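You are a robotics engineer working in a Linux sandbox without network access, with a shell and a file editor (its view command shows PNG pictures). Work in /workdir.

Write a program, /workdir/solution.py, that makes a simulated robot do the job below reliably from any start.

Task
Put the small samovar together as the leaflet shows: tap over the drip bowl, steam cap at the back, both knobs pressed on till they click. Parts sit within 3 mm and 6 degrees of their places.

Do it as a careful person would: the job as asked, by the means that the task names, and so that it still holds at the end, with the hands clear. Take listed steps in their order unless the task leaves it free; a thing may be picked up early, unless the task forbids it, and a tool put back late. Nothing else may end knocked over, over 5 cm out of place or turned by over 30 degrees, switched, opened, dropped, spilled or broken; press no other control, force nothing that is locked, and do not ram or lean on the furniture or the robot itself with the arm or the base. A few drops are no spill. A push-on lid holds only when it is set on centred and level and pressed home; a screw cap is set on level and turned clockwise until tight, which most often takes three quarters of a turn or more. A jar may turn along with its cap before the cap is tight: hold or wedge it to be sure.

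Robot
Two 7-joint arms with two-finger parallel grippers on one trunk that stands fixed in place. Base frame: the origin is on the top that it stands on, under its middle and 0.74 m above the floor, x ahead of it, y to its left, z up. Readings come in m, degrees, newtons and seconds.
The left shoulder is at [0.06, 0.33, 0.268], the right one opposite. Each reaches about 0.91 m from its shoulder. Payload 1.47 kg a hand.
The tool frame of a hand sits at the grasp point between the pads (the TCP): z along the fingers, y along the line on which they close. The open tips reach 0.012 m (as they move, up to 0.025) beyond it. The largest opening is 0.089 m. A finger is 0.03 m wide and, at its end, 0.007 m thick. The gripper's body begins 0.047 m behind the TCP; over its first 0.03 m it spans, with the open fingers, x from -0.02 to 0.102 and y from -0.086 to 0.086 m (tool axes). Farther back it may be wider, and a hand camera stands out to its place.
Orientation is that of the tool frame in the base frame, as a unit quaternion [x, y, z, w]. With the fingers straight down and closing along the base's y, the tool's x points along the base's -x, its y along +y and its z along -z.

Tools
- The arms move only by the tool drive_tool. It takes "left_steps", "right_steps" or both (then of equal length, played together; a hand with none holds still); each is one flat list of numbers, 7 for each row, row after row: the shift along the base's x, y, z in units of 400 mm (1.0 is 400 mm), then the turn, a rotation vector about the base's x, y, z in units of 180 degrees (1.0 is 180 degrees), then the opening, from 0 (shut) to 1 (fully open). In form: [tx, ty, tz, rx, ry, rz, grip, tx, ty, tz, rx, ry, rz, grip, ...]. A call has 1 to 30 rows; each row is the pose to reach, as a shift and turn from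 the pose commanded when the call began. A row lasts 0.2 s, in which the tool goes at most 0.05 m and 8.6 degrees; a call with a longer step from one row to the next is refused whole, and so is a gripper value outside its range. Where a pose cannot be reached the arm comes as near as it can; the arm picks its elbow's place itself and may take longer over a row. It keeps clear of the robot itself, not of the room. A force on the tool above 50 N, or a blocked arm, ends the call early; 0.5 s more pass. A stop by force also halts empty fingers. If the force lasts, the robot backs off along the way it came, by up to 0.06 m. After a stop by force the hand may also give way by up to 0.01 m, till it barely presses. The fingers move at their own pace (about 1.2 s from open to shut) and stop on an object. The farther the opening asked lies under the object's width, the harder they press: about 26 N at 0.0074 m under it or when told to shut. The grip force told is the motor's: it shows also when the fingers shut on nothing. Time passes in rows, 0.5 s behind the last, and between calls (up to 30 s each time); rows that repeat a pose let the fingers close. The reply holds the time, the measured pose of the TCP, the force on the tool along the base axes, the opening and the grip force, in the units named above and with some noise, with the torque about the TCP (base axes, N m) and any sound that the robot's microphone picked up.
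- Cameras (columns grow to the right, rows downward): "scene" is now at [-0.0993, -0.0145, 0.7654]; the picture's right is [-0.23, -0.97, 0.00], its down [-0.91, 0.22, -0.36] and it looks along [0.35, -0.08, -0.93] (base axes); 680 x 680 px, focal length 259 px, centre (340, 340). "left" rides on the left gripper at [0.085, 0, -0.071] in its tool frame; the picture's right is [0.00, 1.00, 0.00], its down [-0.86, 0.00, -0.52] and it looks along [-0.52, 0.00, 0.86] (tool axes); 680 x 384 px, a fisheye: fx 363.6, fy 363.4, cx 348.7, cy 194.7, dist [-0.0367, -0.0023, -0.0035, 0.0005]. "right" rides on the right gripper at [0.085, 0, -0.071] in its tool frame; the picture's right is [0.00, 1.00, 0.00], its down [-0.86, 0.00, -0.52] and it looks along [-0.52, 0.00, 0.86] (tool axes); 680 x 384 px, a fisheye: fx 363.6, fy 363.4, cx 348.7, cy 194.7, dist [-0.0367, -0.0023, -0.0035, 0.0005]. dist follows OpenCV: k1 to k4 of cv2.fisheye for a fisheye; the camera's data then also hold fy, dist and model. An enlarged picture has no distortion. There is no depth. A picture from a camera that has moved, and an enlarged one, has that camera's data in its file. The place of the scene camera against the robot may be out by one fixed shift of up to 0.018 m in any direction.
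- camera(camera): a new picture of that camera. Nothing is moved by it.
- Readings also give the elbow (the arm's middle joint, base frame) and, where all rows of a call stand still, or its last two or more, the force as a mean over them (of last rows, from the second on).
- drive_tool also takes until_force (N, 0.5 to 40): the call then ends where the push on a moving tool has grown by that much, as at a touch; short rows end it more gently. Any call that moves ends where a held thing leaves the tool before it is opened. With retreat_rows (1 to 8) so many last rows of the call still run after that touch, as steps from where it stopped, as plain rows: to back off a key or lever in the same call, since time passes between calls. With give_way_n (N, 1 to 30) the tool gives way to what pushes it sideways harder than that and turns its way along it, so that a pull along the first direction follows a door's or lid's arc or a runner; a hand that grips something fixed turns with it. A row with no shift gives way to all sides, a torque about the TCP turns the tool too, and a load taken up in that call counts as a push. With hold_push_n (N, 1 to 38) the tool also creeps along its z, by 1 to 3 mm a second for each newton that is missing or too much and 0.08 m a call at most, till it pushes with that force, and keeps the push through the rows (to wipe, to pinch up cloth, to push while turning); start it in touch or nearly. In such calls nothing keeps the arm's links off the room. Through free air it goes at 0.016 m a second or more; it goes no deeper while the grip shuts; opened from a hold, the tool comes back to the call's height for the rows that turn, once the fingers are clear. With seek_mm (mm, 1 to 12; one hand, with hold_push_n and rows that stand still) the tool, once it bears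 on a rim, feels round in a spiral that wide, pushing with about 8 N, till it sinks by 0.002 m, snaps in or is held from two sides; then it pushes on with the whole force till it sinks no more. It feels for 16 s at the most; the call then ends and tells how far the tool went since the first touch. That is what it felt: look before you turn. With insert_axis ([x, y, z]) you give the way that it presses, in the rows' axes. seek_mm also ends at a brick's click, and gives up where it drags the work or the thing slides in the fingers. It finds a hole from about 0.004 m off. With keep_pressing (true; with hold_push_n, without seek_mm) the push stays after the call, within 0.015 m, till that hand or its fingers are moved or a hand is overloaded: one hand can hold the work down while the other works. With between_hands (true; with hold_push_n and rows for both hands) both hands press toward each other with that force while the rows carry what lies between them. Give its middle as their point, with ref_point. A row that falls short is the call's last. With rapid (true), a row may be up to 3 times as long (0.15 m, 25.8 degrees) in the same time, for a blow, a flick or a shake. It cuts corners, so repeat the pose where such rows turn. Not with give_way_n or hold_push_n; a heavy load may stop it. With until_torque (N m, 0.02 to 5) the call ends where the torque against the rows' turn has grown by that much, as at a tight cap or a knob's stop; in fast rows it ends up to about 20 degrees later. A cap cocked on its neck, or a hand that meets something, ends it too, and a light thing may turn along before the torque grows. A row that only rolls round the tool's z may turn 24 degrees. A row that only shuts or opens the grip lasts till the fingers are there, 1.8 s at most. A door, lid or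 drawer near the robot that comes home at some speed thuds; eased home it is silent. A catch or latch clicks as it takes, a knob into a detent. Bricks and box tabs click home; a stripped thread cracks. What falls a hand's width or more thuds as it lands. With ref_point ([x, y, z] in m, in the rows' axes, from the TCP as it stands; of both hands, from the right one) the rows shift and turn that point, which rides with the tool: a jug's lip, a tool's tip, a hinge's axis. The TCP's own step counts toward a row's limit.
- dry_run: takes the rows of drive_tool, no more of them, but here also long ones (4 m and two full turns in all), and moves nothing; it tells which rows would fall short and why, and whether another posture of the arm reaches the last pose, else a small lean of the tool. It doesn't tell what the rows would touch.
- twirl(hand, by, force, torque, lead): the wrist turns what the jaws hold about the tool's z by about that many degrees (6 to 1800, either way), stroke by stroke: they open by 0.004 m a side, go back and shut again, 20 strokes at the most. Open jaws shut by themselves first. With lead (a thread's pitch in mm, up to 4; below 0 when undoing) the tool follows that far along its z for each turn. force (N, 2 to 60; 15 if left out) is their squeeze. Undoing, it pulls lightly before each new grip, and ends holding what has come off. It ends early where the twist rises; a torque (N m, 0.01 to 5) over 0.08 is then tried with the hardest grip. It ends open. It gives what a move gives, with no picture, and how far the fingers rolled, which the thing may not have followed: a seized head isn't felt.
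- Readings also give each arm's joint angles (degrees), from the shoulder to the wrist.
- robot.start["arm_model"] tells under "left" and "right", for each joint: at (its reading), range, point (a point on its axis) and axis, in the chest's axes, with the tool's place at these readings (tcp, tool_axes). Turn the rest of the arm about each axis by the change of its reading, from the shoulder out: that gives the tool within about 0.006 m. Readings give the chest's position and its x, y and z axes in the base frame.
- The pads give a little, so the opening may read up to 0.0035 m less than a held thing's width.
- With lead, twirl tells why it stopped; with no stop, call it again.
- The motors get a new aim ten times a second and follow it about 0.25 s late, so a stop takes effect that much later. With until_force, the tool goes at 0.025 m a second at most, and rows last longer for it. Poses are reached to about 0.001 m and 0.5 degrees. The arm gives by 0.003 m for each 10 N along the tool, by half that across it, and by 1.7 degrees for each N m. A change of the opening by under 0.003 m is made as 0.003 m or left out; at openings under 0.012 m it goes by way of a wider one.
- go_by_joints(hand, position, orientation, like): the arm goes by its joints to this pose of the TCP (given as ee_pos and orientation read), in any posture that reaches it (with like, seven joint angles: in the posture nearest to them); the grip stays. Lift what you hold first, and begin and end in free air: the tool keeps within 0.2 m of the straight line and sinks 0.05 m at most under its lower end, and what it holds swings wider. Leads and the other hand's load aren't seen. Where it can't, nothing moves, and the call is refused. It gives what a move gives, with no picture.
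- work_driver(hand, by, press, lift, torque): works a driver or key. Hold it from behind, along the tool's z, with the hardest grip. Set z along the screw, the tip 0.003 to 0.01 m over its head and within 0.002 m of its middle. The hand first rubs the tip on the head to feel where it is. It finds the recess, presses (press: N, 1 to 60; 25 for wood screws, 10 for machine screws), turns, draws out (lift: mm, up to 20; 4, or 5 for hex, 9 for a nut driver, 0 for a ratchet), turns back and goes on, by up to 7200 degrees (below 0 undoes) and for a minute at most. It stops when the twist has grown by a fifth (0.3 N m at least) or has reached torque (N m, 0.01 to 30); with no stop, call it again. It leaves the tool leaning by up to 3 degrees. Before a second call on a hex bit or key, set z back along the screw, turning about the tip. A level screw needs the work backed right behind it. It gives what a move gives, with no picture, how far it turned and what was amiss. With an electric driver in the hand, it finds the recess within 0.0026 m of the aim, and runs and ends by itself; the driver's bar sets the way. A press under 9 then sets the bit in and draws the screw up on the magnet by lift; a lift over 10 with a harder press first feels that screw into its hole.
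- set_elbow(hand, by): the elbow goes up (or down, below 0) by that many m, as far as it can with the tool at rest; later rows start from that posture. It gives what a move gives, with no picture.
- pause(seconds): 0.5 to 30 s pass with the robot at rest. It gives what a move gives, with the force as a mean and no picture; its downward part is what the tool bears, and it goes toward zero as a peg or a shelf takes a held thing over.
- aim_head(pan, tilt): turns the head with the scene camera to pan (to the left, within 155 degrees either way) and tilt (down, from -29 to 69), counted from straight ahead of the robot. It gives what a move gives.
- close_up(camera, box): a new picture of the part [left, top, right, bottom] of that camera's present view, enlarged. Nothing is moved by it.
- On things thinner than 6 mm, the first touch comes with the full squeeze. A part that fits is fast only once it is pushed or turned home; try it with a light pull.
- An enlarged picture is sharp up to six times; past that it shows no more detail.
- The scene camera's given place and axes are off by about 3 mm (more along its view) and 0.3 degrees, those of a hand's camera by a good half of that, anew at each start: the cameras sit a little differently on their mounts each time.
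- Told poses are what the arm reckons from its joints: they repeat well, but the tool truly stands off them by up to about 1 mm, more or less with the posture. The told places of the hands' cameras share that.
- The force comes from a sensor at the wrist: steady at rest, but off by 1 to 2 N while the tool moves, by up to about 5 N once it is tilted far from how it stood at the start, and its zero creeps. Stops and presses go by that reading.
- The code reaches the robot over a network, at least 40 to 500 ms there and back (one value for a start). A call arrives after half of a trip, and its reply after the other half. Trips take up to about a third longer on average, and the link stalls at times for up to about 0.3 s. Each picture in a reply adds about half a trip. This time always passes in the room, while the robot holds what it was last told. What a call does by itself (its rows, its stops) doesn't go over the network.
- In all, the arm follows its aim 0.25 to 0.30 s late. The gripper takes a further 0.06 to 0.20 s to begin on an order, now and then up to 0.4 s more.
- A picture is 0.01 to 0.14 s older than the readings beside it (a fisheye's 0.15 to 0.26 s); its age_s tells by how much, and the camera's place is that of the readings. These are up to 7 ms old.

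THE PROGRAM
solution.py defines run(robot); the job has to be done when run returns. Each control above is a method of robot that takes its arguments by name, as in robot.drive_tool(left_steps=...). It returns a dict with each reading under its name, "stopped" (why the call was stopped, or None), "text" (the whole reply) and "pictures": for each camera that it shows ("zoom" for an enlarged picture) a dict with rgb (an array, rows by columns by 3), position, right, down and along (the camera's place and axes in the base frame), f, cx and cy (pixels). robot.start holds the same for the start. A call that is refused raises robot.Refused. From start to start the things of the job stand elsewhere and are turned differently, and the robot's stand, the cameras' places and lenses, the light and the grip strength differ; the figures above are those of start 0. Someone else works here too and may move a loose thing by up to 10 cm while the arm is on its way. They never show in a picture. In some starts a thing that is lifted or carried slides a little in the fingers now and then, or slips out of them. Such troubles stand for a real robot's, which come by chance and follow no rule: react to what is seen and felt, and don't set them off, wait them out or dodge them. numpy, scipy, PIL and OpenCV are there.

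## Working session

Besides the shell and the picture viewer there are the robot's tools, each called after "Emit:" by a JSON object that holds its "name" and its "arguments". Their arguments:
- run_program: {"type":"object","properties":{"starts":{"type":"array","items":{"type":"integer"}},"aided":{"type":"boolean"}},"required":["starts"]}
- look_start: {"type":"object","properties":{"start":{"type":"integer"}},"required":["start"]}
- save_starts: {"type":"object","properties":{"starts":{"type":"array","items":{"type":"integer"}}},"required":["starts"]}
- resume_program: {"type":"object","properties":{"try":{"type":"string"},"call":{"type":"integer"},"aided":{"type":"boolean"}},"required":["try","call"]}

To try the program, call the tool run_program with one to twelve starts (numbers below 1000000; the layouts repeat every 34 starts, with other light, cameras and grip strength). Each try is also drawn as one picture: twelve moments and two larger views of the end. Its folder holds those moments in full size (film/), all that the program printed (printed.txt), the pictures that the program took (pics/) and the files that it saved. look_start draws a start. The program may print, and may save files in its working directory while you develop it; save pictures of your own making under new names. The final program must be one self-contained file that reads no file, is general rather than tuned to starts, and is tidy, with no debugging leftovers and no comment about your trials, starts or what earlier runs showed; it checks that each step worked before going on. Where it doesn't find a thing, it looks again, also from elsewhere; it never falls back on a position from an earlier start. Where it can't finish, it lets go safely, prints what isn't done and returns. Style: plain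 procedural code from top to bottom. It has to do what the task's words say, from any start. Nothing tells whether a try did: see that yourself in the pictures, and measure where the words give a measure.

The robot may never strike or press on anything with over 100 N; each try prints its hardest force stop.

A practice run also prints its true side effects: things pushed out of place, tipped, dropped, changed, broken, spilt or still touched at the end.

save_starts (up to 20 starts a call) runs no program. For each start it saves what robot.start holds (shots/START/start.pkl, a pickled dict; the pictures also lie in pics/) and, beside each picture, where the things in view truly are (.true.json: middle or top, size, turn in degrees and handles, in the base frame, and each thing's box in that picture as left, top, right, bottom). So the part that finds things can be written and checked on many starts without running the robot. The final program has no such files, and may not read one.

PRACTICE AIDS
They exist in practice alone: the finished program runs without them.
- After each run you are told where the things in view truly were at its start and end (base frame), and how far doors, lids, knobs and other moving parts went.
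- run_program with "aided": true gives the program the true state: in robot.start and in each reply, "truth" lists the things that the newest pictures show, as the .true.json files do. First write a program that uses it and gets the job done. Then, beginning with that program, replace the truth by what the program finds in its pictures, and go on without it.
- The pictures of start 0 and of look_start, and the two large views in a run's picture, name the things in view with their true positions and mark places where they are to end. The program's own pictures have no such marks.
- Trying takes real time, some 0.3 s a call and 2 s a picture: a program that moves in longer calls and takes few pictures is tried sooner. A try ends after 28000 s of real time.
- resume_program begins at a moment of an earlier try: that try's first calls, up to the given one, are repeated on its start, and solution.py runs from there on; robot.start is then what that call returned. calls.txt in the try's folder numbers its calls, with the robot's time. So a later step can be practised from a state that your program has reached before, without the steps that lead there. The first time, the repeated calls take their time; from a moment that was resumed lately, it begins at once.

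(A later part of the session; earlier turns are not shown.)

```bash
cd /workdir && cat src/i_plan.py src/j_scene.py
```

```text
# ---------------------------------------------------------------- planning a grasp and a move

# For each part: the height on its axis at which the pads take it, its width there (both in mm)
# and the turns about its axis that the jaws may have.
ANY_TURN = range(0, 360, 15)
GRIPS = {
    'grate': [(27, 14.8, ANY_TURN)],
    'bowl': [(26, 55.6, ANY_TURN)],
    'tank': [(139, 39.5, (0, 180, 20, 160, 200, 340, 45, 135, 225, 315, 90, 270))],
    'plug': [(39, 4.6, (0, 180)), (37.6, 26.8, (90, 270))],
    'cover': [(20, 54, ANY_TURN)],
    'cap': [(9, 17.8, ANY_TURN), (13, 17.8, ANY_TURN)],
    'knob': [(16, 19, ANY_TURN), (19.5, 19, ANY_TURN)],
    'crown': [(35, 59, ANY_TURN)],
    'damper': [(32, 17.7, ANY_TURN)],
}
SLACK, HOVER, TIGHT = 8 * MM, 0.045, 0.7 * MM


def back_way(tools):
    """The way out from between the open fingers: up and back along them."""
    way, across = UP - tools[..., :3, 2], tools[..., :3, 1]
    return unit(way - across * np.sum(way * across, -1, keepdims=True))


def hand_gaps(tools, gap, room, ways, steps):
    """The hand's least gap to the room as it moves from each tool pose along its way."""
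    balls, least = hand_balls(gap), np.full(len(tools), 0.005)
    balls = balls + np.outer(np.clip(-balls[:, 2] / 15, 0, 0.004), [0, 0, 0, 1])
    for step in steps:
        some = least > 0
        moved = shifted(tools, step * ways)[some]
        least[some] = np.minimum(least[some], room_gap(room, place_balls(moved, balls), 0.005))
    return least


def tightness(gaps):
    return np.where(gaps > TIGHT, 3 * np.maximum(0, 1 - gaps / (3.5 * MM)) ** 2, np.inf)


def lean_cost(tools):
    """A cost for a leaning tool, more if its camera hangs under it."""
    lean = angle(tools[..., :3, 2], -UP)
    cost = (lean / 50) ** 2 + 2 * tools[..., 2, 1] ** 2 + 0.5 * np.maximum(0, -tools[..., 2, 0])
    return np.where((lean < 81) & (np.abs(tools[..., 2, 1]) < 0.8), cost, np.inf)


def list_grasps(kind):
    """Ways to take a part: the tool's pose in its frame, the jaws' turn, the width and a cost."""
    rows = []
    for number, (height, width, turns) in enumerate(GRIPS[kind]):
        pitches = np.arange(-30, 31, 15) if kind == 'tank' else np.arange(-165, 166, 7.5 if width < 30 else 15)
        for pitch, aside, deep in grid(pitches, np.arange(-12, 13, 2), (3, 4.5, 6.5)):
            cost = 0.3 * number + abs(pitch) / 60 + (aside / 10) ** 2 * (0.5 + width / 20)
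            cost += {3: 1.5, 4.5: 0.3, 6.5: 0}[deep] + (abs(aside) > 10)
            rows += [(height, width, turn, pitch, aside, deep, cost) for turn in turns]
    height, width, turn, pitch, aside, deep, cost = np.array(rows).T
    if kind == 'tank':
        cost += 2.5 * np.abs(np.sin(np.radians(turn)))
    tools = pose(height[:, None] * MM * UP, about(UP, turn) @ about([0, 1, 0], pitch) @ DOWN)
    offset = np.c_[aside * MM, 0 * aside, deep * MM - tip_reach(width * MM)]
    return tools @ pose(offset), turn, width * MM, cost


def best_attitudes(holds, widths, aim):
    """For each hold, the one of an aim's attitudes that suits it best, and its cost."""
    tools = aim['attitudes'] @ holds[:, None]
    tips = np.array([[x, y, 0, 1] for x in (-0.012, 0.012) for y in (-1, 1)]) * np.ones((len(holds), 1, 1))
    tips[..., 1] *= widths[:, None] / 2 + 3.5 * MM
    tips[..., 2] = tip_reach(widths)[:, None] - 3.6 * MM
    gaps = np.einsum('nak,ntk->nat', tools[:, :, 2], tips).min(2) - 3.7 * MM - aim['floor']
    costs = aim['attitude costs'] + lean_cost(tools) + tightness(gaps)
    return aim['attitudes'][costs.argmin(1)], costs.min(1)


def free_grasps(thing, aim):
    """The grasps that are clear where a part lies and that suit the aim, the best first."""
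    grasps, turns, widths, costs = list_grasps(thing['kind'])
    costs = costs + lean_cost(thing['pose'] @ grasps)
    grasps, turns, widths, costs = (v[np.isfinite(costs)] for v in (grasps, turns, widths, costs))
    holds = grasps if aim['keyed'] else pose(turn=about(UP, -turns)) @ grasps
    attitudes, extra = best_attitudes(holds, widths, aim)
    costs, tools = costs + extra, thing['pose'] @ grasps
    room, rest, own = room_of(STATE['things']), room_of(others_than(thing)), room_of([thing])
    order, found = np.argsort(costs)[:np.isfinite(costs).sum()], []
    for chunk in np.array_split(order, len(order) // 500 + 1):
        for width in np.unique(widths[chunk]):
            some = chunk[widths[chunk] == width]
            gaps = hand_gaps(tools[some], width + SLACK, room, back_way(tools[some]),
                             (0, 0.008, 0.02, HOVER))
            some, gaps = some[gaps > TIGHT], gaps[gaps > TIGHT]
            gaps = np.minimum(gaps, hand_gaps(tools[some], width, rest, UP, (0, 0.012)))
            gaps[hand_gaps(tools[some], width + 3 * MM, own, UP, [0]) < 0.5 * MM] = 0
            found += [dict(grasp=grasps[i], width=width, stance=attitudes[i] @ holds[i], cost=costs[i] + c)
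                      for i, c in zip(some, tightness(gaps)) if np.isfinite(c)]
        if len(found) > 900:
            break
    return sorted(found, key=lambda g: g['cost'])


def held_grasps(thing, aim):
    """The grasp that a hand already has, in the form that free_grasps gives."""
    grasp, width = inv(thing['in hand']), thing['width']
    hold = grasp if aim['keyed'] else pose(turn=about(UP, np.degrees(np.arctan2(*grasp[:2, 1])))) @ grasp
    attitudes, costs = best_attitudes(hold[None], np.array([width]), aim)
    return [dict(grasp=grasp, width=width, stance=attitudes[0] @ hold, cost=costs[0])]


def free_ends(grasp, aim, room):
    """The tool poses at an aim's frames where the hand is clear, and their costs."""
    tools, width = aim['frames'] @ grasp['stance'], grasp['width']
    gaps = hand_gaps(tools, width + SLACK - 1.5 * MM, room, back_way(tools), (0, 0.012, HOVER))
    some = gaps > TIGHT
    gaps[some] = np.minimum(gaps[some], hand_gaps(tools[some], width, room, UP, (0, aim['depth'] + 0.012)))
    costs = aim['frame costs'] + tightness(gaps)
    sight = unit(((tools @ CAMERA)[:, :3, 3] - aim['frames'][:, :3, 3]) * [1, 1, 0])
    costs += 2 * np.maximum(0, 0.2 - sight @ aim['outward']) ** 2
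    return tools[gaps > TIGHT], costs[gaps > TIGHT]


def plan_move(thing, aim, hands=HANDS):
    """The best hand, grasp, end pose and arm postures for taking a part to an aim, or None."""
    holder = [hand for hand in HANDS if STATE[hand]['held'] is thing]
    room, pairs, ends, counts = room_of(others_than(thing)), [], {}, {}
    for grasp in held_grasps(thing, aim) if holder else free_grasps(thing, aim):
        tool = thing['pose'] @ grasp['grasp']
        way, style = (tuple(p[:3].round(3).ravel()) for p in (tool[:, :3], grasp['stance']))
        if counts.get(way, 0) >= 2 or (style not in ends and len(ends) > 10000 / (len(aim['frames']) + 30)):
            continue
        if style not in ends:
            ends[style] = free_ends(grasp, aim, room)
        tools, costs = ends[style]
        counts[way] = counts.get(way, 0) + (len(tools) > 0)
        for hand in holder or hands:
            total = grasp['cost'] + costs + reach_cost(hand, tools) + 0.15 * (hand != STATE['active'])
            total += 0 if holder else reach_cost(hand, tool[None])
            pairs += [(total[i], hand, grasp, tool, tools[i]) for i in np.argsort(total)[:30] if total[i] < 99]
    best, postures = None, {}
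    for total, hand, grasp, tool, end in sorted(pairs, key=lambda pair: pair[0]):
        if len(postures) > (50 if best else 250) or (best and total + 0.5 > best['cost']):
            break
        load, joints = hand_balls(grasp['width'] + SLACK), [joints_now(hand)] if holder else []
        for stations in ([shifted(tool, HOVER * back_way(tool)), tool],
                         [shifted(end, (aim['depth'] + 0.025) * UP), end])[len(joints):]:
            at = stations[1]
            key = (hand, len(joints), *at[:3, :3].round(1).ravel(), *np.round(at[:3, 3] / 0.025))
            if key not in postures:
                postures[key] = find_posture(hand, stations, room, load, joints[0] if joints else None)
            if postures[key] is None:
                break
            total, joints = total + postures[key][1], joints + [postures[key][0]]
        if len(joints) == 2:
            total += norm(joints[0] - joints[1]) / 500
            if best is None or total < best['cost']:
                best = dict(grasp, hand=hand, cost=total, end=end, joints=joints, aim=aim)
    return best


def plan_steady(tank, plan):
    """A grasp on the tank's flue for the free hand, clear of the arm that carries out the plan."""
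    busy, hand, width = plan['hand'], other_hand(plan['hand']), GRIPS['tank'][0][1] * MM
    height, turn, pitch = grid((150, 140), range(0, 360, 15), range(-75, 76, 15)).T
    tools = pose(height[:, None] * MM * UP, about(UP, turn) @ about([0, 1, 0], pitch) @ DOWN)
    tools = tank['pose'] @ tools @ pose((6.5 * MM - tip_reach(width)) * UP)
    room, load = room_of(STATE['things']), hand_balls(width + SLACK)
    joints = np.vstack([plan['joints'][1], solve_joints(busy, plan['joints'][1][None], plan['end'])[0]])
    beside = np.vstack([robot_part(busy, q, plan['width'] + SLACK) for q in joints])
    apart = ball_gap(place_balls(tools, np.vstack([load[::3], [0, 0, -0.27, 0.055]])), beside)
    costs = tightness(hand_gaps(tools, width + SLACK, room, back_way(tools), (0, 0.008, 0.02, HOVER)))
    costs += reach_cost(hand, tools) + 0.5 * lean_cost(tools) + 40 * np.maximum(0, 0.06 - apart)
    costs[apart < 0.02] = np.inf
    found, parked, STATE[busy]['balls'] = [], STATE[busy]['balls'], beside
    for i in np.argsort(costs)[:min(60, np.isfinite(costs).sum())]:
        posture = find_posture(hand, [shifted(tools[i], HOVER * back_way(tools[i])), tools[i]], room, load)
        if posture:
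            found.append(dict(hand=hand, tool=tools[i], joints=posture[0], width=width,
                              cost=costs[i] + posture[1]))
        if len(found) > 4:
            break
    STATE[busy]['balls'] = parked
    return min(found, key=lambda f: f['cost']) if found else None


def seat_pose(thing):
    return thing['parent']['pose'] @ pose(thing['seat'])


def outward(thing):
    """The way from the samovar's axis to a part's seat; zero for a seat on the axis."""
    return thing['parent']['pose'][:3, :3] @ unit(thing['seat'] * [1, 1, 0])


def seat_aim(thing):
    """The aim that stands for a part's seat, at every turn that the part may have there."""
    period = KEYED.get(thing['kind'], 15)
    frames = seat_pose(thing) @ pose(turn=about(UP, np.arange(0, 360, period)))
    return {'frames': frames, 'frame costs': 0, 'attitudes': np.eye(4)[None], 'attitude costs': 0,
            'floor': -1, 'depth': thing['depth'], 'keyed': thing['kind'] in KEYED, 'seat': True,
            'outward': outward(thing)}


def floor_levels(points):
    """The height of the table or board under each point."""
    level = np.zeros(points.shape[:-1])
    for board in STATE['things']:
        if 'board' in board['kind']:
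            local = (points - board['pose'][:3, 3]) @ board['pose'][:3, :3]
            level[np.all(np.abs(local[..., :2]) < [0.13, 0.15], -1)] = 9 * MM
    return level


def table_aim(thing, tilts, lying=False, hands=HANDS):
    """The aim that stands for free level spots, handy for the arm that best reaches the part's seat."""
    shape, seat = SHAPES[thing['kind']], seat_pose(thing)[:3, 3]
    column = min((STATE[hand]['arm']['points'][0] for hand in hands),
                 key=lambda p: abs(norm(seat[:2] - p[:2]) - 0.41)) * [1, 1, 0]
    centre = np.mean([t['pose'][:3, 3] for t in STATE['things'] if 'board' in t['kind']], 0)
    spots = grid(np.arange(-0.14, 0.2, 0.02), np.arange(-0.46, 0.47, 0.02), [0]) + centre * [1, 1, 0]
    ring = about(UP, np.arange(0, 360, 30))[:, :, 0] * (min(shape['radius'], 0.06) + 0.012)
    levels = floor_levels(spots[:, None] + ring)
    spots = (spots + levels[:, :1] * UP)[np.ptp(levels, axis=1) == 0]
    points = room_of(others_than(thing)).data
    space = cKDTree(points[points[:, 2] > 0.01][::3, :2]).query(spots[:, :2])[0] - shape['radius']
    costs = 8 * np.abs(norm(spots - column) - 0.38) + 12 * np.maximum(0, 0.09 - space)
    costs += np.where(space > 0.025, RNG.uniform(0, 0.2, len(spots)), np.inf)
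    frames, frame_costs = [], []
    while len(frames) < 120 and np.isfinite(costs.min()):
        place, cost = spots[costs.argmin()], costs.min()
        costs[norm(spots - place) < 0.06] = np.inf
        for turn in about(UP, np.arange(0, 360, 30)):
            frames.append(pose(place, turn))
            frame_costs.append(cost)
    tilt, side, drop = grid(tilts, (1, -1), (0.5, 2.5, 4.5)).T
    attitudes = shifted(resting(shape, np.zeros(3), about([0, 1, 0], tilt * side)), drop[:, None] * MM * UP)
    return {'frames': np.array(frames).reshape(-1, 4, 4), 'frame costs': np.array(frame_costs),
            'attitudes': attitudes, 'attitude costs': (tilt - tilts[0]) / (40 if lying else 12) + (drop / 3) ** 2,
            'floor': 0, 'depth': 0.01, 'keyed': False, 'seat': False, 'outward': np.zeros(3)}


def plug_plan(plug):
    """The plug goes in while the other hand steadies the tank; else it is stood up for that hand."""
    plans = [plan_move(plug, seat_aim(plug), [hand]) for hand in HANDS if STATE[other_hand(hand)]['held'] is None]
    plans = [dict(plan, steady=plan_steady(plug['parent'], plan)) for plan in plans if plan]
    for plan in plans:
        plan['cost'] += plan['steady']['cost'] if plan['steady'] else np.inf
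    best = min(plans, key=lambda plan: plan['cost'], default=None)
    if best and best['cost'] < (4.5 if plug['set down'] == 0 else 7 if plug['set down'] < 3 else 99):
        return best
    tap = seat_pose(plug)[:3, 3] - plug['parent']['pose'][:3, 3]
    hand = max(HANDS, key=lambda h: unit(STATE[h]['arm']['points'][0] - plug['parent']['pose'][:3, 3]) @ tap)
    return plan_move(plug, table_aim(plug, (0,), hands=[hand])) or (best if best and best['steady'] else None)


def choose_plan(thing):
    """Straight to its seat if the grasp is a good one; else first stood up, or laid down, on the table."""
    kind, tilt = thing['kind'], angle(thing['pose'][:3, 2], UP)
    if kind == 'plug':
        return plug_plan(thing)
    direct = plan_move(thing, seat_aim(thing))
    if direct and (direct['cost'] < 3.5 or thing['set down'] > 3 or (tilt < 10 and thing['set down'])):
        return direct
    settles = {'knob': (0, 8), 'cap': (0, 10, 20), 'crown': (0, 20), 'damper': (0, 15),
               'tank': (0,)}.get(kind, (0, 20, 40, 60))
    return (plan_move(thing, table_aim(thing, settles)) or direct
            or (tilt > 45 and plan_move(thing, table_aim(thing, (95, 110, 125), True))))
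# ---------------------------------------------------------------- knowing where things are

# The leaflet's order: each part, what it sits on, where (mm) and how deep it goes in (mm).
STEPS = [
    ('grate', 'foot', (0, 0, 36.5), 24),
    ('bowl', 'foot', (0, -BOWL_AT, 7.6), 4),
    ('tank', 'foot', (0, 0, 49), 19),
    ('plug', 'tank', (0, -TAP, 33.6), 21),
    ('cover', 'tank', (0, 0, 105.8), 55),
    ('cap', 'cover', (0, STUD, 10.7), 10.5),
    ('knob', 'cover', (STUD, 0, 10.5), 9.7),
    ('knob', 'cover', (-STUD, 0, 10.5), 9.7),
    ('crown', 'cover', (0, 0, 28.3), 26),
    ('damper', 'tank', (0, 0, 152), 8),
]
BY_SIZE = ('foot', 'tank', 'cover', 'crown', 'bowl', 'grate', 'damper', 'plug', 'cap', 'knob', 'knob')
TABLE, SURE = np.array([0.3, 0, 0]), 0.56
AWAY = pose([0, 0, -1])


def survey():
    """Looks the table over and lists what is on it. A part that isn't found is marked lost."""
    for hand in ('right', 'left', 'right'):
        if not STATE[hand].get('parked'):
            STATE[hand]['parked'] = park(hand)
    views = survey_views('right') + survey_views('left')
    things = [find_flat(['leaflet'], views, [])]
    for kind in BY_SIZE:
        p, sure = identify(kind, views, things, TABLE, 0.85)
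        log('survey', kind, sure, p)  #dbg
        things.append({'kind': kind, 'pose': p if sure > SURE else AWAY, 'placed': False,
                       'at seat': False, 'measured': False, 'set down': 0})
    for _ in range(2):
        things.append(find_flat(['tank board', 'parts board'], views, things))
    STATE['things'] = things


def lost(thing):
    return bool(thing['pose'][2, 3] < -0.5)


def move_with(thing, new):
    """Gives a thing a new pose; the parts that sit on it go along."""
    move, thing['pose'] = new @ inv(thing['pose']), new
    for part in STATE['things']:
        if part.get('placed') and part['parent'] is thing:
            move_with(part, move @ part['pose'])


def the(kind):
    return next(thing for thing in STATE['things'] if thing['kind'] == kind)


def joined(thing):
    """A thing and all that would move along with it."""
    built = [the('foot')] + [part for part in STATE['things'] if part.get('placed')]
    return built if any(part is thing for part in built) else [thing]


def found_at(thing, p):
    root = joined(thing)[0]
    move_with(root, p @ inv(thing['pose']) @ root['pose'])


def footing(thing):
    """The point under a thing's middle at the height where it is to be looked for."""
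    return np.r_[middle_of(thing)[:2], thing['pose'][2, 3] if thing['placed'] else 0]


def search(thing):
    """Finds a part that isn't where it was: round there first, then all over the table."""
    kind, others = thing['kind'], others_than(*joined(thing))
    for attempt in range(lost(thing), 3):
        if attempt == 0:
            middle, reach = footing(thing), 0.2
            views = watch(round_about(middle + 0.09 * UP, 0.08), 0.33, solids(tall(others)), count=3)
        else:
            middle, reach = TABLE + footing(thing) * UP, 0.85
            hands = [hand for hand in HANDS if STATE[hand]['held']] or HANDS
            views = sum((survey_views(hand, 30 * attempt - 45) for hand in hands), [])
        p, sure = identify(kind, views, others, middle, reach) if views else (AWAY, 0)
        log('search', kind, attempt, sure, p)  #dbg
        if sure > SURE:
            joined(thing)[0]['measured'] = False
            return found_at(thing, p)
    raise Trouble(f'the {kind} is nowhere to be seen')


def refine(thing, views, shift, tilt, spin):
    """Fits a thing that is near its pose to the views. Returns the pose and the edges' share."""
    shape, p = SHAPES[thing['kind']], thing['pose']
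    move, found = fit([(shape, p)], views, 2.5 * shift, free_ways(thing['kind'], p, shift, tilt, spin),
                      solids(tall(others_than(thing))), rounds=4)
    return move @ p, found


def close_views(thing):
    shape, middle = SHAPES[thing['kind']], middle_of(thing)
    points = carry(thing['pose'], shape['skin'][RNG.choice(len(shape['skin']), 60)])
    for far in max(0.18, 0.09 + 1.4 * shape['radius']) + np.array([0, 0.06, 0.12]):
        views = watch(points - points.mean(0) + middle, far, solids(tall(others_than(thing))),
                      round_about(middle, 0.9 * shape['radius'] + 0.018))
        if views:
            return views
    raise Trouble(f"neither camera gets near the {thing['kind']}")


def inspect(thing):
    """Measures a part from close by; looks for it if it isn't there."""
    kind, shape = thing['kind'], SHAPES[thing['kind']]
    tilt = 0.2 if kind == 'foot' or thing['placed'] else 2
    for _ in range(3):
        if not lost(thing):
            views = close_views(thing)
            p, sure = identify(kind, views, others_than(*joined(thing)), footing(thing),
                               0.02 + shape['radius'] / 3, True)
            if sure > SURE:
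                found_at(thing, p)
                p, found = refine(thing, views, MM, tilt, 2)
                log('inspect', kind, len(views), sure, found, p); show(views, [(shape, p)], 'inspect ' + kind)  #dbg
                if found > 0.5:
                    joined(thing)[0]['measured'] = True
                    return found_at(thing, p)
            log('inspect failed', kind, len(views), sure); show(views, [(shape, p)], 'miss ' + kind)  #dbg
        search(thing)
    raise Trouble(f"the {kind} can't be made out")


def gone(view):
    """The loose things that a wide view should show but doesn't."""
    missing = []
    for thing in STATE['things']:
        if thing['kind'] in BY_SIZE and not thing['placed'] and not lost(thing) and 'in hand' not in thing:
            shape, free = SHAPES[thing['kind']], free_map(view, solids(tall(others_than(thing))))
            points = carry(thing['pose'], shape['skin'][::7])[None]
            weight, own = look_up(view, free, points, [OTHER])
            if weight.mean() > 0.4 and own.sum() < 0.35 * weight.sum():
                missing.append(thing)
    return missing


def seat_error(thing):
    """How far a part is from its seat: across, in height, in tilt and in turn."""
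    off = inv(seat_pose(thing)) @ thing['pose']
    turn = wrap(heading(off), KEYED[thing['kind']]) if thing['kind'] in KEYED else 0
    return norm(off[:2, 3]), off[2, 3], angle(off[:3, 2], UP), abs(turn)


def check_seat(thing):
    """Measures a part that was set in, and what it sits on. Tells whether it is in its place."""
    parent, views = thing['parent'], close_views(thing)
    p, found = refine(parent, views, 0.5 * MM, 0.2, 0.7)
    log('parent', parent['kind'], found, (p - parent['pose'])[:3, 3] * 1000)  #dbg
    if found > 0.5:
        thing['pose'] = p @ inv(parent['pose']) @ thing['pose']
        move_with(parent, p)
    p, found = refine(thing, views, 1.2 * MM, 2, 2)
    if found < 0.62:
        seat = thing['pose']
        for _ in range(24):
            thing['pose'] = seat @ pose(RNG.uniform([-4, -4, 0], [4, 4, 14]) * MM, rot(RNG.normal(0, 0.15, 3)))
            other, better = refine(thing, views, 2 * MM, 6, 6)
            p, found = (other, better) if better > found + 0.05 else (p, found)
        thing['pose'] = seat
    show(views, [(SHAPES[thing['kind']], p)] + solids([parent]), 'seat ' + thing['kind'])  #dbg
    if found < 0.45:
        thing['at seat'] = False
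        raise Trouble(f"the {thing['kind']} isn't at its seat")
    thing['pose'] = p
    across, height, tilt, turn = seat_error(thing)
    log('seat', thing['kind'], found, across * 1000, height * 1000, tilt, turn)  #dbg
    return across < 2.8 * MM and height < 2.8 * MM and tilt < 5.5 and turn < (2 if thing['kind'] == 'tank' else 4.5)
```

```bash
cd /workdir && cat src/k_work.py src/c_parts.py
```

```text
# ---------------------------------------------------------------- handling the parts

def holding(hand):
    """Whether the hand still has its part; if not, the part is taken to lie under the hand."""
    me = STATE[hand]
    if me['held'] and reading(hand, 'width') < min(me['held']['width'] - 4.5 * MM, 2 * MM + me['held']['width'] / 2):
        thing = me['held']
        thing['pose'] = resting(SHAPES[thing['kind']], tool_now(hand)[:3, 3] * [1, 1, 0], np.eye(3)[None])[0]
        let_go(hand)
    return me['held'] is not None


def let_go(hand):
    thing, STATE[hand]['held'] = STATE[hand]['held'], None
    del thing['in hand']
    set_gap(hand, thing['width'] + SLACK)


def back_off(hand, far=HOVER):
    now = STATE[hand]['aim']
    line(hand, shifted(now, far * (UP if STATE[hand]['held'] else back_way(now))), 0.012)


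def hover(hand, joints, goal):
    """Takes the tool through free air to the posture planned for goal, and on to goal."""
    room = room_for(hand)
    moved, good = solve_joints(hand, joints[None], goal)
    if not good[0] or not go_by(hand, moved[0], room):
        raise Trouble(f'the {hand} arm finds no way')


def look_round(hand):
    """Makes sure that nothing has been moved while the arm was on its way."""
    missing = gone(snap(hand))
    if missing:
        back_off(hand, 0.1)
        for thing in missing:
            search(thing)
        raise Trouble(f"the {missing[0]['kind']} has been moved")


def pick(thing, plan):
    hand, shape, grasp = plan['hand'], SHAPES[thing['kind']], plan['grasp']
    tool = thing['pose'] @ grasp
    hover(hand, plan['joints'][0], shifted(tool, HOVER * back_way(tool)))
    set_gap(hand, plan['width'] + SLACK + 4 * MM)
    look_round(hand)
    view = snap(hand, round_about(middle_of(thing), shape['radius'] + 5 * MM))
    move, found = fit([(shape, thing['pose'])], [view], 3 * MM, [MM, MM, 0.2 * MM, 0.2, 0.2, 0.5],
                      solids(tall(others_than(thing))))
    log('before grasp', found, (spot(move, middle_of(thing)) - middle_of(thing)) * 1000)  #dbg
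    show([view], [(shape, move @ thing['pose'])], 'pick ' + thing['kind'])  #dbg
    if found < 0.45:
        raise Trouble(f"the {thing['kind']} isn't where it was")
    thing['pose'], tool = move @ thing['pose'], move @ tool
    STATE[hand]['grip'] = (plan['width'] + SLACK) / OPEN
    settle(hand, shifted(tool, 0.022 * back_way(tool)))
    if line(hand, tool, 3 * MM, 1, until_force=6):
        raise Trouble(f"the fingers met something beside the {thing['kind']}")
    log('at grasp', (inv(tool) @ tool_now(hand))[:3, 3] * 1000, turn_between(tool, tool_now(hand)))  #dbg
    set_gap(hand, 0)
    log('gripped', reading(hand, 'width') * 1000, plan['width'] * 1000, reading(hand, 'force'))  #dbg
    STATE[hand]['held'] = thing
    thing.update({'in hand': inv(grasp), 'as taken': inv(grasp), 'width': plan['width']})
    if not -4.5 * MM < reading(hand, 'width') - plan['width'] < 2.5 * MM:
        let_go(hand)
        raise Trouble(f"the {thing['kind']} wasn't gripped right")
    up = shifted(tool, (0.012 + thing['at seat'] * thing['depth']) * UP)
    thing['at seat'] = False
    drive(hand, [*between(tool, up, 4 * MM), *between(up, shifted(up, 0.03 * back_way(up)), 0.01)])
    if not holding(hand):
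        raise Trouble(f"the {thing['kind']} slipped out")


def look_at_held(hand, also=np.zeros((0, 3))):
    """Measures how the part sits in the fingers, from a view that also shows some other points."""
    thing, tool = STATE[hand]['held'], tool_now(hand)
    shape, p = SHAPES[thing['kind']], tool @ thing['as taken']
    view = snap(hand, np.vstack([round_about(spot(p, shape['middle']), shape['radius'] + 6 * MM), also]))
    ways = np.zeros((6, 6))
    ways[:3, :3] = tool[:3, :3].T * [[0.8 * MM], [0.3 * MM], [0.7 * MM]]
    ways[3:, 3:] = [0.7 * tool[:3, 0], 2.5 * tool[:3, 1], 1.5 * (thing['kind'] in KEYED) * p[:3, 2]]
    pads, hides = spot(tool, [0, 0, tip_reach(thing['width']) - 6 * MM]), solids(tall(others_than(thing)))
    move, found = fit([(shape, p)], [view], 3 * MM, ways, hides, pads, 4)
    if found < 0.75:
        for slide, turn in grid(np.arange(-4, 13, 4) * MM, np.arange(-36, 37, 12)):
            slip = pose(pads - slide * UP, about(tool[:3, 1], turn)) @ pose(-pads)
            more, better = fit([(shape, slip @ p)], [view], 4 * MM, 2 * ways, hides, pads, 4, 6)
            move, found = (more @ slip, better) if better > found + 0.04 else (move, found)
    if norm(spot(move, pads) - pads) > 1.5 * MM or turn_between(move, np.eye(4)) > 3:
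        thing['as taken'] = inv(tool) @ move @ p
        more, found = fit([(shape, move @ p)], [view], 2 * MM, ways, hides, pads, 3)
        move = more @ move
    log('held', found, (spot(move, pads) - pads) @ tool[:3, :3] * 1000, np.degrees(rotvec(move[:3, :3])) @ tool[:3, :3])  #dbg
    thing['pose'], thing['in hand'] = move @ p, inv(tool) @ move @ p
    if found < 0.4:
        show([view], [(shape, move @ p)], 'held ' + thing['kind'])  #dbg
        raise Trouble(f"the {thing['kind']} can't be made out in the fingers")
    return view


def set_down(thing, plan):
    hand, goal = plan['hand'], plan['end'] @ inv(plan['grasp'])
    hover(hand, plan['joints'][1], shifted(plan['end'], 0.03 * UP))
    look_round(hand)
    view = look_at_held(hand)
    show([view], solids([thing]), 'down ' + thing['kind'])  #dbg
    end = goal @ inv(thing['in hand'])
    settle(hand, shifted(end, 0.01 * UP))
    why = line(hand, end, 1.5 * MM, 1, until_force=4 + 5 * (thing['kind'] == 'tank'))
    log('set down', why and why[:18], (tool_now(hand) - end)[:3, 3] * 1000)  #dbg
    thing['pose'] = tool_now(hand) @ thing['in hand']
    thing['set down'] += 1
    let_go(hand)
    back_off(hand)


def line_up(thing, plan):
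    """Brings the held part over its seat by sight. Returns its pose at the seat as seen from here."""
    hand, parent = plan['hand'], thing['parent']
    planned = goal = plan['end'] @ inv(plan['grasp'])
    for attempt, gap in enumerate((0.014, 0.006, 0.006)):
        tool = goal @ pose((thing['depth'] + gap) * UP) @ inv(thing['in hand'])
        settle(hand, tool)
        view = look_at_held(hand, round_about(goal[:3, 3], SHAPES[thing['kind']]['radius'] + 0.015))
        seen = goal @ inv(planned) @ parent['pose']
        move, found = fit([(SHAPES[parent['kind']], seen)], [view], 2.5 * MM,
                          [0.7 * MM, 0.7 * MM, 0.2 * MM, 0.1, 0.1, 0.3],
                          solids(tall(others_than(parent))), goal[:3, 3])
        log('target', found, (spot(move, goal[:3, 3]) - goal[:3, 3]) * 1000)  #dbg
        show([view], solids([thing]) + [(SHAPES[parent['kind']], move @ seen)], 'over ' + thing['kind'])  #dbg
        if found < 0.4:
            the('foot')['measured'] = False
            raise Trouble(f"the {parent['kind']} isn't where it was")
        goal = move @ goal
        off = inv(goal) @ tool @ thing['in hand']
        if attempt and norm(off[:2, 3]) < 1.5 * MM and angle(off[:3, 2], UP) < 2:
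            break
    return goal


def steady(tank, plan):
    """Takes hold of the tank's flue, so that the tank can't rock."""
    hand, tool = plan['hand'], plan['tool']
    hover(hand, plan['joints'], shifted(tool, HOVER * back_way(tool)))
    set_gap(hand, plan['width'] + SLACK + 4 * MM)
    view = snap(hand, round_about(middle_of(tank), SHAPES['tank']['radius']))
    move, found = fit(solids([tank]), [view], 3 * MM, [MM, MM, 0.2 * MM, 0.1, 0.1, 0.5],
                      solids(tall(others_than(tank))))
    log('steady', found, (spot(move, middle_of(tank)) - middle_of(tank)) * 1000); show([view], [(SHAPES['tank'], move @ tank['pose'])], 'steady')  #dbg
    if found < 0.45:
        the('foot')['measured'] = False
        raise Trouble("the tank isn't where it was")
    tool = move @ tool
    settle(hand, shifted(tool, 0.022 * back_way(tool)))
    if line(hand, tool, 3 * MM, 1, until_force=5):
        raise Trouble('the fingers met something beside the flue')
    set_gap(hand, 0)
    log('flue', reading(hand, 'width') * 1000, reading(hand, 'force'))  #dbg
    STATE['steadying'] = hand
    stand_by(hand)


def unsteady():
    """Lets go of the flue, once the other arm is out of the way."""
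    hand = STATE.get('steadying')
    if hand:
        park(other_hand(hand))
        set_gap(hand, GRIPS['tank'][0][1] * MM + SLACK + 4 * MM)
        STATE.update(active=hand, steadying=None)
        back_off(hand)


def push_home(hand, thing, zero, floor, most):
    """Pushes down in steps till a knob snaps on, or the tool stands fast at the floor height.

    zero is the force in free air. The side force is kept small and toward the samovar's axis,
    so that the part doesn't cock and the tank doesn't rock. Tells whether there was a snap.
    """
    me, snapped, lean = STATE[hand], False, outward(thing) * (0 if thing['kind'] == 'plug' else 0.15)
    for _ in range(40):
        force, before = reading(hand, 'force') - zero, tool_now(hand)[2, 3]
        side = np.clip(force * [1, 1, 0] - max(0, force[2] - 6) * lean, -4, 4)
        why = drive(hand, [shifted(me['aim'], (0.3 * side - 2 * UP) * MM)] * 3)
        force, now = reading(hand, 'force') - zero, tool_now(hand)[2, 3]
        snapped = 'snap' in str(STATE['reply'].get('heard'))
        fast = thing['kind'] != 'knob' and now < floor + 1.5 * MM and before - now < 0.4 * MM and force[2] > 9
        log('  push', (now - floor) * 1000, force)  #dbg
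        if why or snapped or fast or force[2] > most or now < floor - 4 * MM:
            break
    line(hand, tool_now(hand), 4 * MM, 1)
    return snapped


def insert(thing, plan):
    """Sets the held part in, with a firm push if it has entered its seat but sits tight."""
    hand, depth, kind = plan['hand'], thing['depth'], thing['kind']
    if plan.get('steady'):
        steady(thing['parent'], plan['steady'])
    hover(hand, plan['joints'][1], shifted(plan['end'], (depth + 0.025) * UP))
    look_round(hand)
    goal = line_up(thing, plan)

    def tool_at(height, aside=np.zeros(3)):
        return shifted(goal @ pose(height * UP) @ inv(thing['in hand']), aside)

    def height():
        return (inv(goal) @ tool_now(hand) @ thing['in hand'])[2, 3]

    across = unit(plan['end'][:3, 1] * [1, 1, 0]) * 1.6 * MM
    for a, b in ((0, 0), (0, 1), (0, -1), (1, 0), (-1, 0), (0, 2), (0, -2)):
        aside = a * across + b * np.cross(across, UP)
        settle(hand, tool_at(depth + 3 * MM, aside))
        zero = reading(hand, 'force')
        line(hand, tool_at(-5 * MM, aside), 1.5 * MM, until_force=5 + 2 * (kind == 'tank'))
        log('inserted', a, b, (inv(goal) @ tool_now(hand) @ thing['in hand'])[:3, 3] * 1000, reading(hand, 'force') - zero)  #dbg
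        if not holding(hand) or height() < depth - 1.2 * MM:
            break
        line(hand, tool_at(depth + 3 * MM, aside), 2 * MM)
        look_at_held(hand)
    for attempt in range(3):
        if not holding(hand) or height() > depth - 1.2 * MM:
            raise Trouble(f"the {kind} didn't go in")
        if height() > 1.5 * MM or (attempt == 0 and kind in ('plug', 'cap', 'knob')):
            thing['snapped'] = push_home(hand, thing, zero, tool_at(0)[2, 3], 24 if kind == 'knob' else 36)
        view = look_at_held(hand)
        show([view], solids([thing]), 'in ' + kind)  #dbg
        log('height', height() * 1000)  #dbg
        if height() < 2.2 * MM or kind == 'knob':
            break
    if height() > (0.6 * depth if kind == 'knob' else 3 * MM):
        raise Trouble(f"the {kind} doesn't go all the way in")
    thing['pose'], thing['at seat'] = plan['end'] @ inv(plan['grasp']) @ pose(max(0, height()) * UP), True
    let_go(hand)
    back_off(hand)


def press(knob):
    """Presses a knob that sits on its stud with the shut fingers. Tells whether it snapped on."""
    hand, room = STATE['active'], room_of(others_than(knob))
    top = spot(knob['pose'], [0, 0, 0.025])
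    tools = pose(top + tip_reach(0) * UP, about(UP, np.arange(0, 360, 15)) @ DOWN)
    costs = tightness(hand_gaps(tools, 0, room, UP, (-6 * MM, 0))) + reach_cost(hand, tools)
    costs += turn_between(tools, tool_now(hand)) / 200
    set_gap(hand, 0)
    if not go_to(hand, shifted(tools, 0.03 * UP)[np.argsort(costs)[:np.isfinite(costs).sum()]], 4):
        raise Trouble('the knob is out of reach for pressing')
    tool = tools[np.argmin(turn_between(tools, tool_now(hand)))]
    settle(hand, shifted(tool, 5 * MM * UP))
    snapped = push_home(hand, knob, reading(hand, 'force'), tool[2, 3] - 4 * MM, 38)
    back_off(hand)
    set_gap(hand, OPEN)
    return snapped


def recover(trouble):
    """Says what went wrong and takes the working hand a little way off."""
    print(trouble)
    log('TROUBLE', trouble)  #dbg
    if STATE['active']:
        holding(STATE['active'])
        back_off(STATE['active'])


def install(thing):
    """Takes one part to its seat, as often as it needs. Tells whether it sits there."""
    kind = thing['kind']
    for hand in HANDS:
        STATE[hand]['barred'] = []
    for _ in range(12):
        try:
            unsteady()
            if not the('foot')['measured']:
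                inspect(the('tank') if the('tank')['placed'] else the('foot'))
            if thing['at seat']:
                for _ in range(2 * (kind == 'knob')):
                    thing['snapped'] = thing['snapped'] or press(thing)
                if check_seat(thing) and (kind != 'knob' or thing['snapped']):
                    thing['placed'] = True
                    return True
                log('TROUBLE not seated')  #dbg
            elif 'in hand' not in thing:
                inspect(thing)
            plan = choose_plan(thing)
            if not plan:
                raise Trouble(f"there is no way to take the {kind}")
            log('plan', thing['kind'], plan['hand'], plan['cost'], plan['aim']['seat'], angle((thing['pose'] @ plan['grasp'])[:3, 2], -UP), angle(plan['end'][:3, 2], -UP), plan['end'][:3, 3], plan.get('steady') and plan['steady']['cost'])  #dbg
            if 'in hand' not in thing:
                pick(thing, plan)
            if plan['aim']['seat']:
                insert(thing, plan)
            else:
                set_down(thing, plan)
        except (Trouble, STATE['robot'].Refused) as trouble:
            recover(trouble)
    return False


def clear_hands():
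    """Puts down whatever a hand still holds, and takes both hands away from the table."""
    for _ in range(4):
        try:
            for thing in [STATE[hand]['held'] for hand in HANDS if STATE[hand]['held']]:
                plan = plan_move(thing, table_aim(thing, (0, 20, 40, 60, 90)))
                if plan:
                    set_down(thing, plan)
            unsteady()
            if not STATE['active'] or (not STATE[STATE['active']]['held'] and park(STATE['active'])):
                return
        except (Trouble, STATE['robot'].Refused) as trouble:
            recover(trouble)


def run(robot):
    begin(robot)
    done = 0
    try:
        survey()
        for kind, base, seat, depth in STEPS:
            thing = next(t for t in STATE['things'] if t['kind'] == kind and not t['placed'])
            thing.update(parent=the(base), seat=np.array(seat) * MM, depth=depth * MM)
            if not install(thing):
                break
            done += 1
    except (Trouble, robot.Refused) as trouble:
        print(trouble)
    clear_hands()
    if done < len(STEPS):
        print('not done:', ', '.join(step[0] for step in STEPS[done:]))
TAP, BOWL_AT, STUD = 84, 96, 43
KEYED = {'foot': 360, 'tank': 360, 'cover': 360, 'plug': 180}
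PIECES = {
    'foot': [
        block(BRASS, disc_points(70.6, 0, (1.6, 7.6)) + disc_points(32.6, -BOWL_AT, (1.6, 7.6))),
        lathe(BRASS, [(51, 7.6), (49.8, 7.6), (49.8, 11.6), (31.2, 18.3), (31.2, 52.5), (33, 60),
                      (26.9, 60), (26.9, 34.3), (0, 34.3)]),
        lathe(BRASS, [(23, 7.6), (21.4, 7.6), (21.4, 11), (18.6, 11), (18.6, 7.6), (17, 7.6)],
              (0, -BOWL_AT, 0))],
    'grate': [
        lathe(BLACK, [(0, 0), (24.7, 0), (24.7, 4.85), (3.9, 4.85), (3.9, 20), (7.4, 21.85),
                      (7.4, 31.6), (6.85, 33.5), (0, 33.5)])],
    'bowl': [
        lathe(COPPER, [(0, 0), (17.7, 0), (17.5, 7), (25.6, 15.2), (27.8, 29.2), (26.6, 30.2),
                       (24, 17), (15.4, 3.5), (0, 3.5)])],
    'tank': [
        lathe([BRASS] * 9 + [OTHER] * 3 + [COPPER] * 3,
              [(17, 0), (24.5, 0), (26, 1.5), (26, 11), (36, 11), (52.3, 31.2), (57.9, 55), (58.1, 83),
               (55, 112), (50.75, 112), (53, 65), (49, 32.2), (19.45, 32.2), (19.45, 160),
               (17.5, 160), (17, 0)]),
        lathe(BRASS, [(0, 23), (3.9, 23), (9.1, 32), (10, 54.1), (6.05, 54.1), (6.05, 33), (0, 33)],
              (0, -TAP, 0)),
        rod(BRASS, (0, -56, 38.2), (0, -75, 38.2), 5),
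        rod(BRASS, (0, -93, 37), (0, -101, 34.5), 3.35),
        rod(BRASS, (0, -101, 34.5), (0, -101.9, 16.3), 3.35)]
    + [rod(OTHER, (s * 75.95, -14, 97.1), (s * 75.95, 14, 97.1), 5.55) for s in (-1, 1)]
    + [rod(BRASS, (s * a, y, p), (s * b, y, q), 2.2) for s in (-1, 1) for y in (-16, 16)
       for a, p, b, q in ((57, 81, 73.4, 86), (73.4, 86, 75.5, 100))],
    'plug': [
        lathe(BRASS, [(0, 0), (3.8, 0), (4.9, 1.5), (4.9, 20.5), (7.9, 20.5), (7.9, 23.45), (4, 26),
                      (0, 26)]),
        block(BRASS, [(s * x, y, z) for s in (-1, 1) for y in (-2.27, 2.27)
                      for x, z in ((3.8, 24.7), (13.4, 37.6), (9.9, 47.9), (0, 54))])],
    'cover': [
        lathe(BRASS, [(21.1, 0), (48.5, 0), (50, 1.5), (50, 6.2), (56.9, 6.2), (56.9, 9.25),
                      (29.7, 9.25), (27, 13), (27, 28.3), (21.1, 28.3), (21.1, 0)]),
        lathe(COPPER, [(4.9, 9), (4.9, 20), (3.75, 21.25), (0, 21.25)], (0, STUD, 0))]
    + [lathe(BRASS, [(2.95, 9), (2.95, 19.2), (1.9, 20.25), (0, 20.25)], (s * STUD, 0, 0))
       for s in (-1, 1)],
    'cap': [
        lathe(COPPER, [(0, 12), (5.3, 12), (5.3, 1), (6.25, 0), (8.9, 0), (8.9, 15.6), (2.9, 20),
                       (3.5, 22.7), (3, 23.7), (0, 23.7)])],
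    'knob': [
        lathe(BLACK, [(0, 11), (3.2, 11), (3.2, 0.8), (4, 0), (6.95, 0), (7.4, 9.9), (9.55, 13.55),
                      (9, 22.4), (5, 24.8), (0, 25)])],
    'crown': [
        lathe(BRASS, [(20.8, 0), (26, 0), (24.7, 13.2), (26.5, 30.2), (29.55, 39.8), (26.95, 39.8),
                      (23.45, 28), (21.7, 12.8), (20.8, 12.8), (20.8, 0)])],
    'damper': [
        lathe([COPPER] * 7 + [BLACK] * 5,
              [(0, 0), (14.5, 0), (15.6, 1), (15.6, 8.1), (19.85, 8.1), (19.85, 10.1), (3.95, 15.1),
               (3.95, 23.7), (5.3, 23.7), (8.85, 26.9), (8.85, 37.85), (7.15, 39.9), (0, 39.9)])],
    'tank board': [
        box(BOARD, (-130, 130), (-150, 150), (0, 9)),
        lathe(BOARD, [(35, 9), (35, 22), (28, 22), (28, 9)], (0, 65, 0))],
    'parts board': [
        box(BOARD, (-130, 130), (-150, 150), (0, 9)),
        lathe(BOARD, [(13, 9), (13, 30), (6, 30), (6, 9)], (90, 100, 0))],
    'leaflet': [
        block(PAPER, [(x, y + d, z) for x in (-210, 210) for d in (0, 4)
                      for y, z in ((-96.5, 0), (28, 265))]),
        box(PAPER, (-210, 210), (-94, 96.5), (0, 3))],
    'finger': [
        block(OTHER, plate(14.6, 1.9, 1.1, 38, (0, 1.8))),
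        block(OTHER, plate(15.95, 2.15, 0.5, 40, (1.8, 6.9))),
        box(OTHER, (-8.1, 8.1), (6.9, 13.7), (-40, -11.9))],
}
EDGE_STEP = {'foot': 3.0, 'tank': 2.5, 'cover': 2.0, 'bowl': 1.5, 'crown': 1.5, 'grate': 1.2,
             'tank board': 4.0, 'parts board': 4.0, 'leaflet': 7.0}
SHAPES = {kind: make_shape(pieces, EDGE_STEP.get(kind, 0.8), 7.0 if kind == 'leaflet' else 2.5)
          for kind, pieces in PIECES.items()}
```

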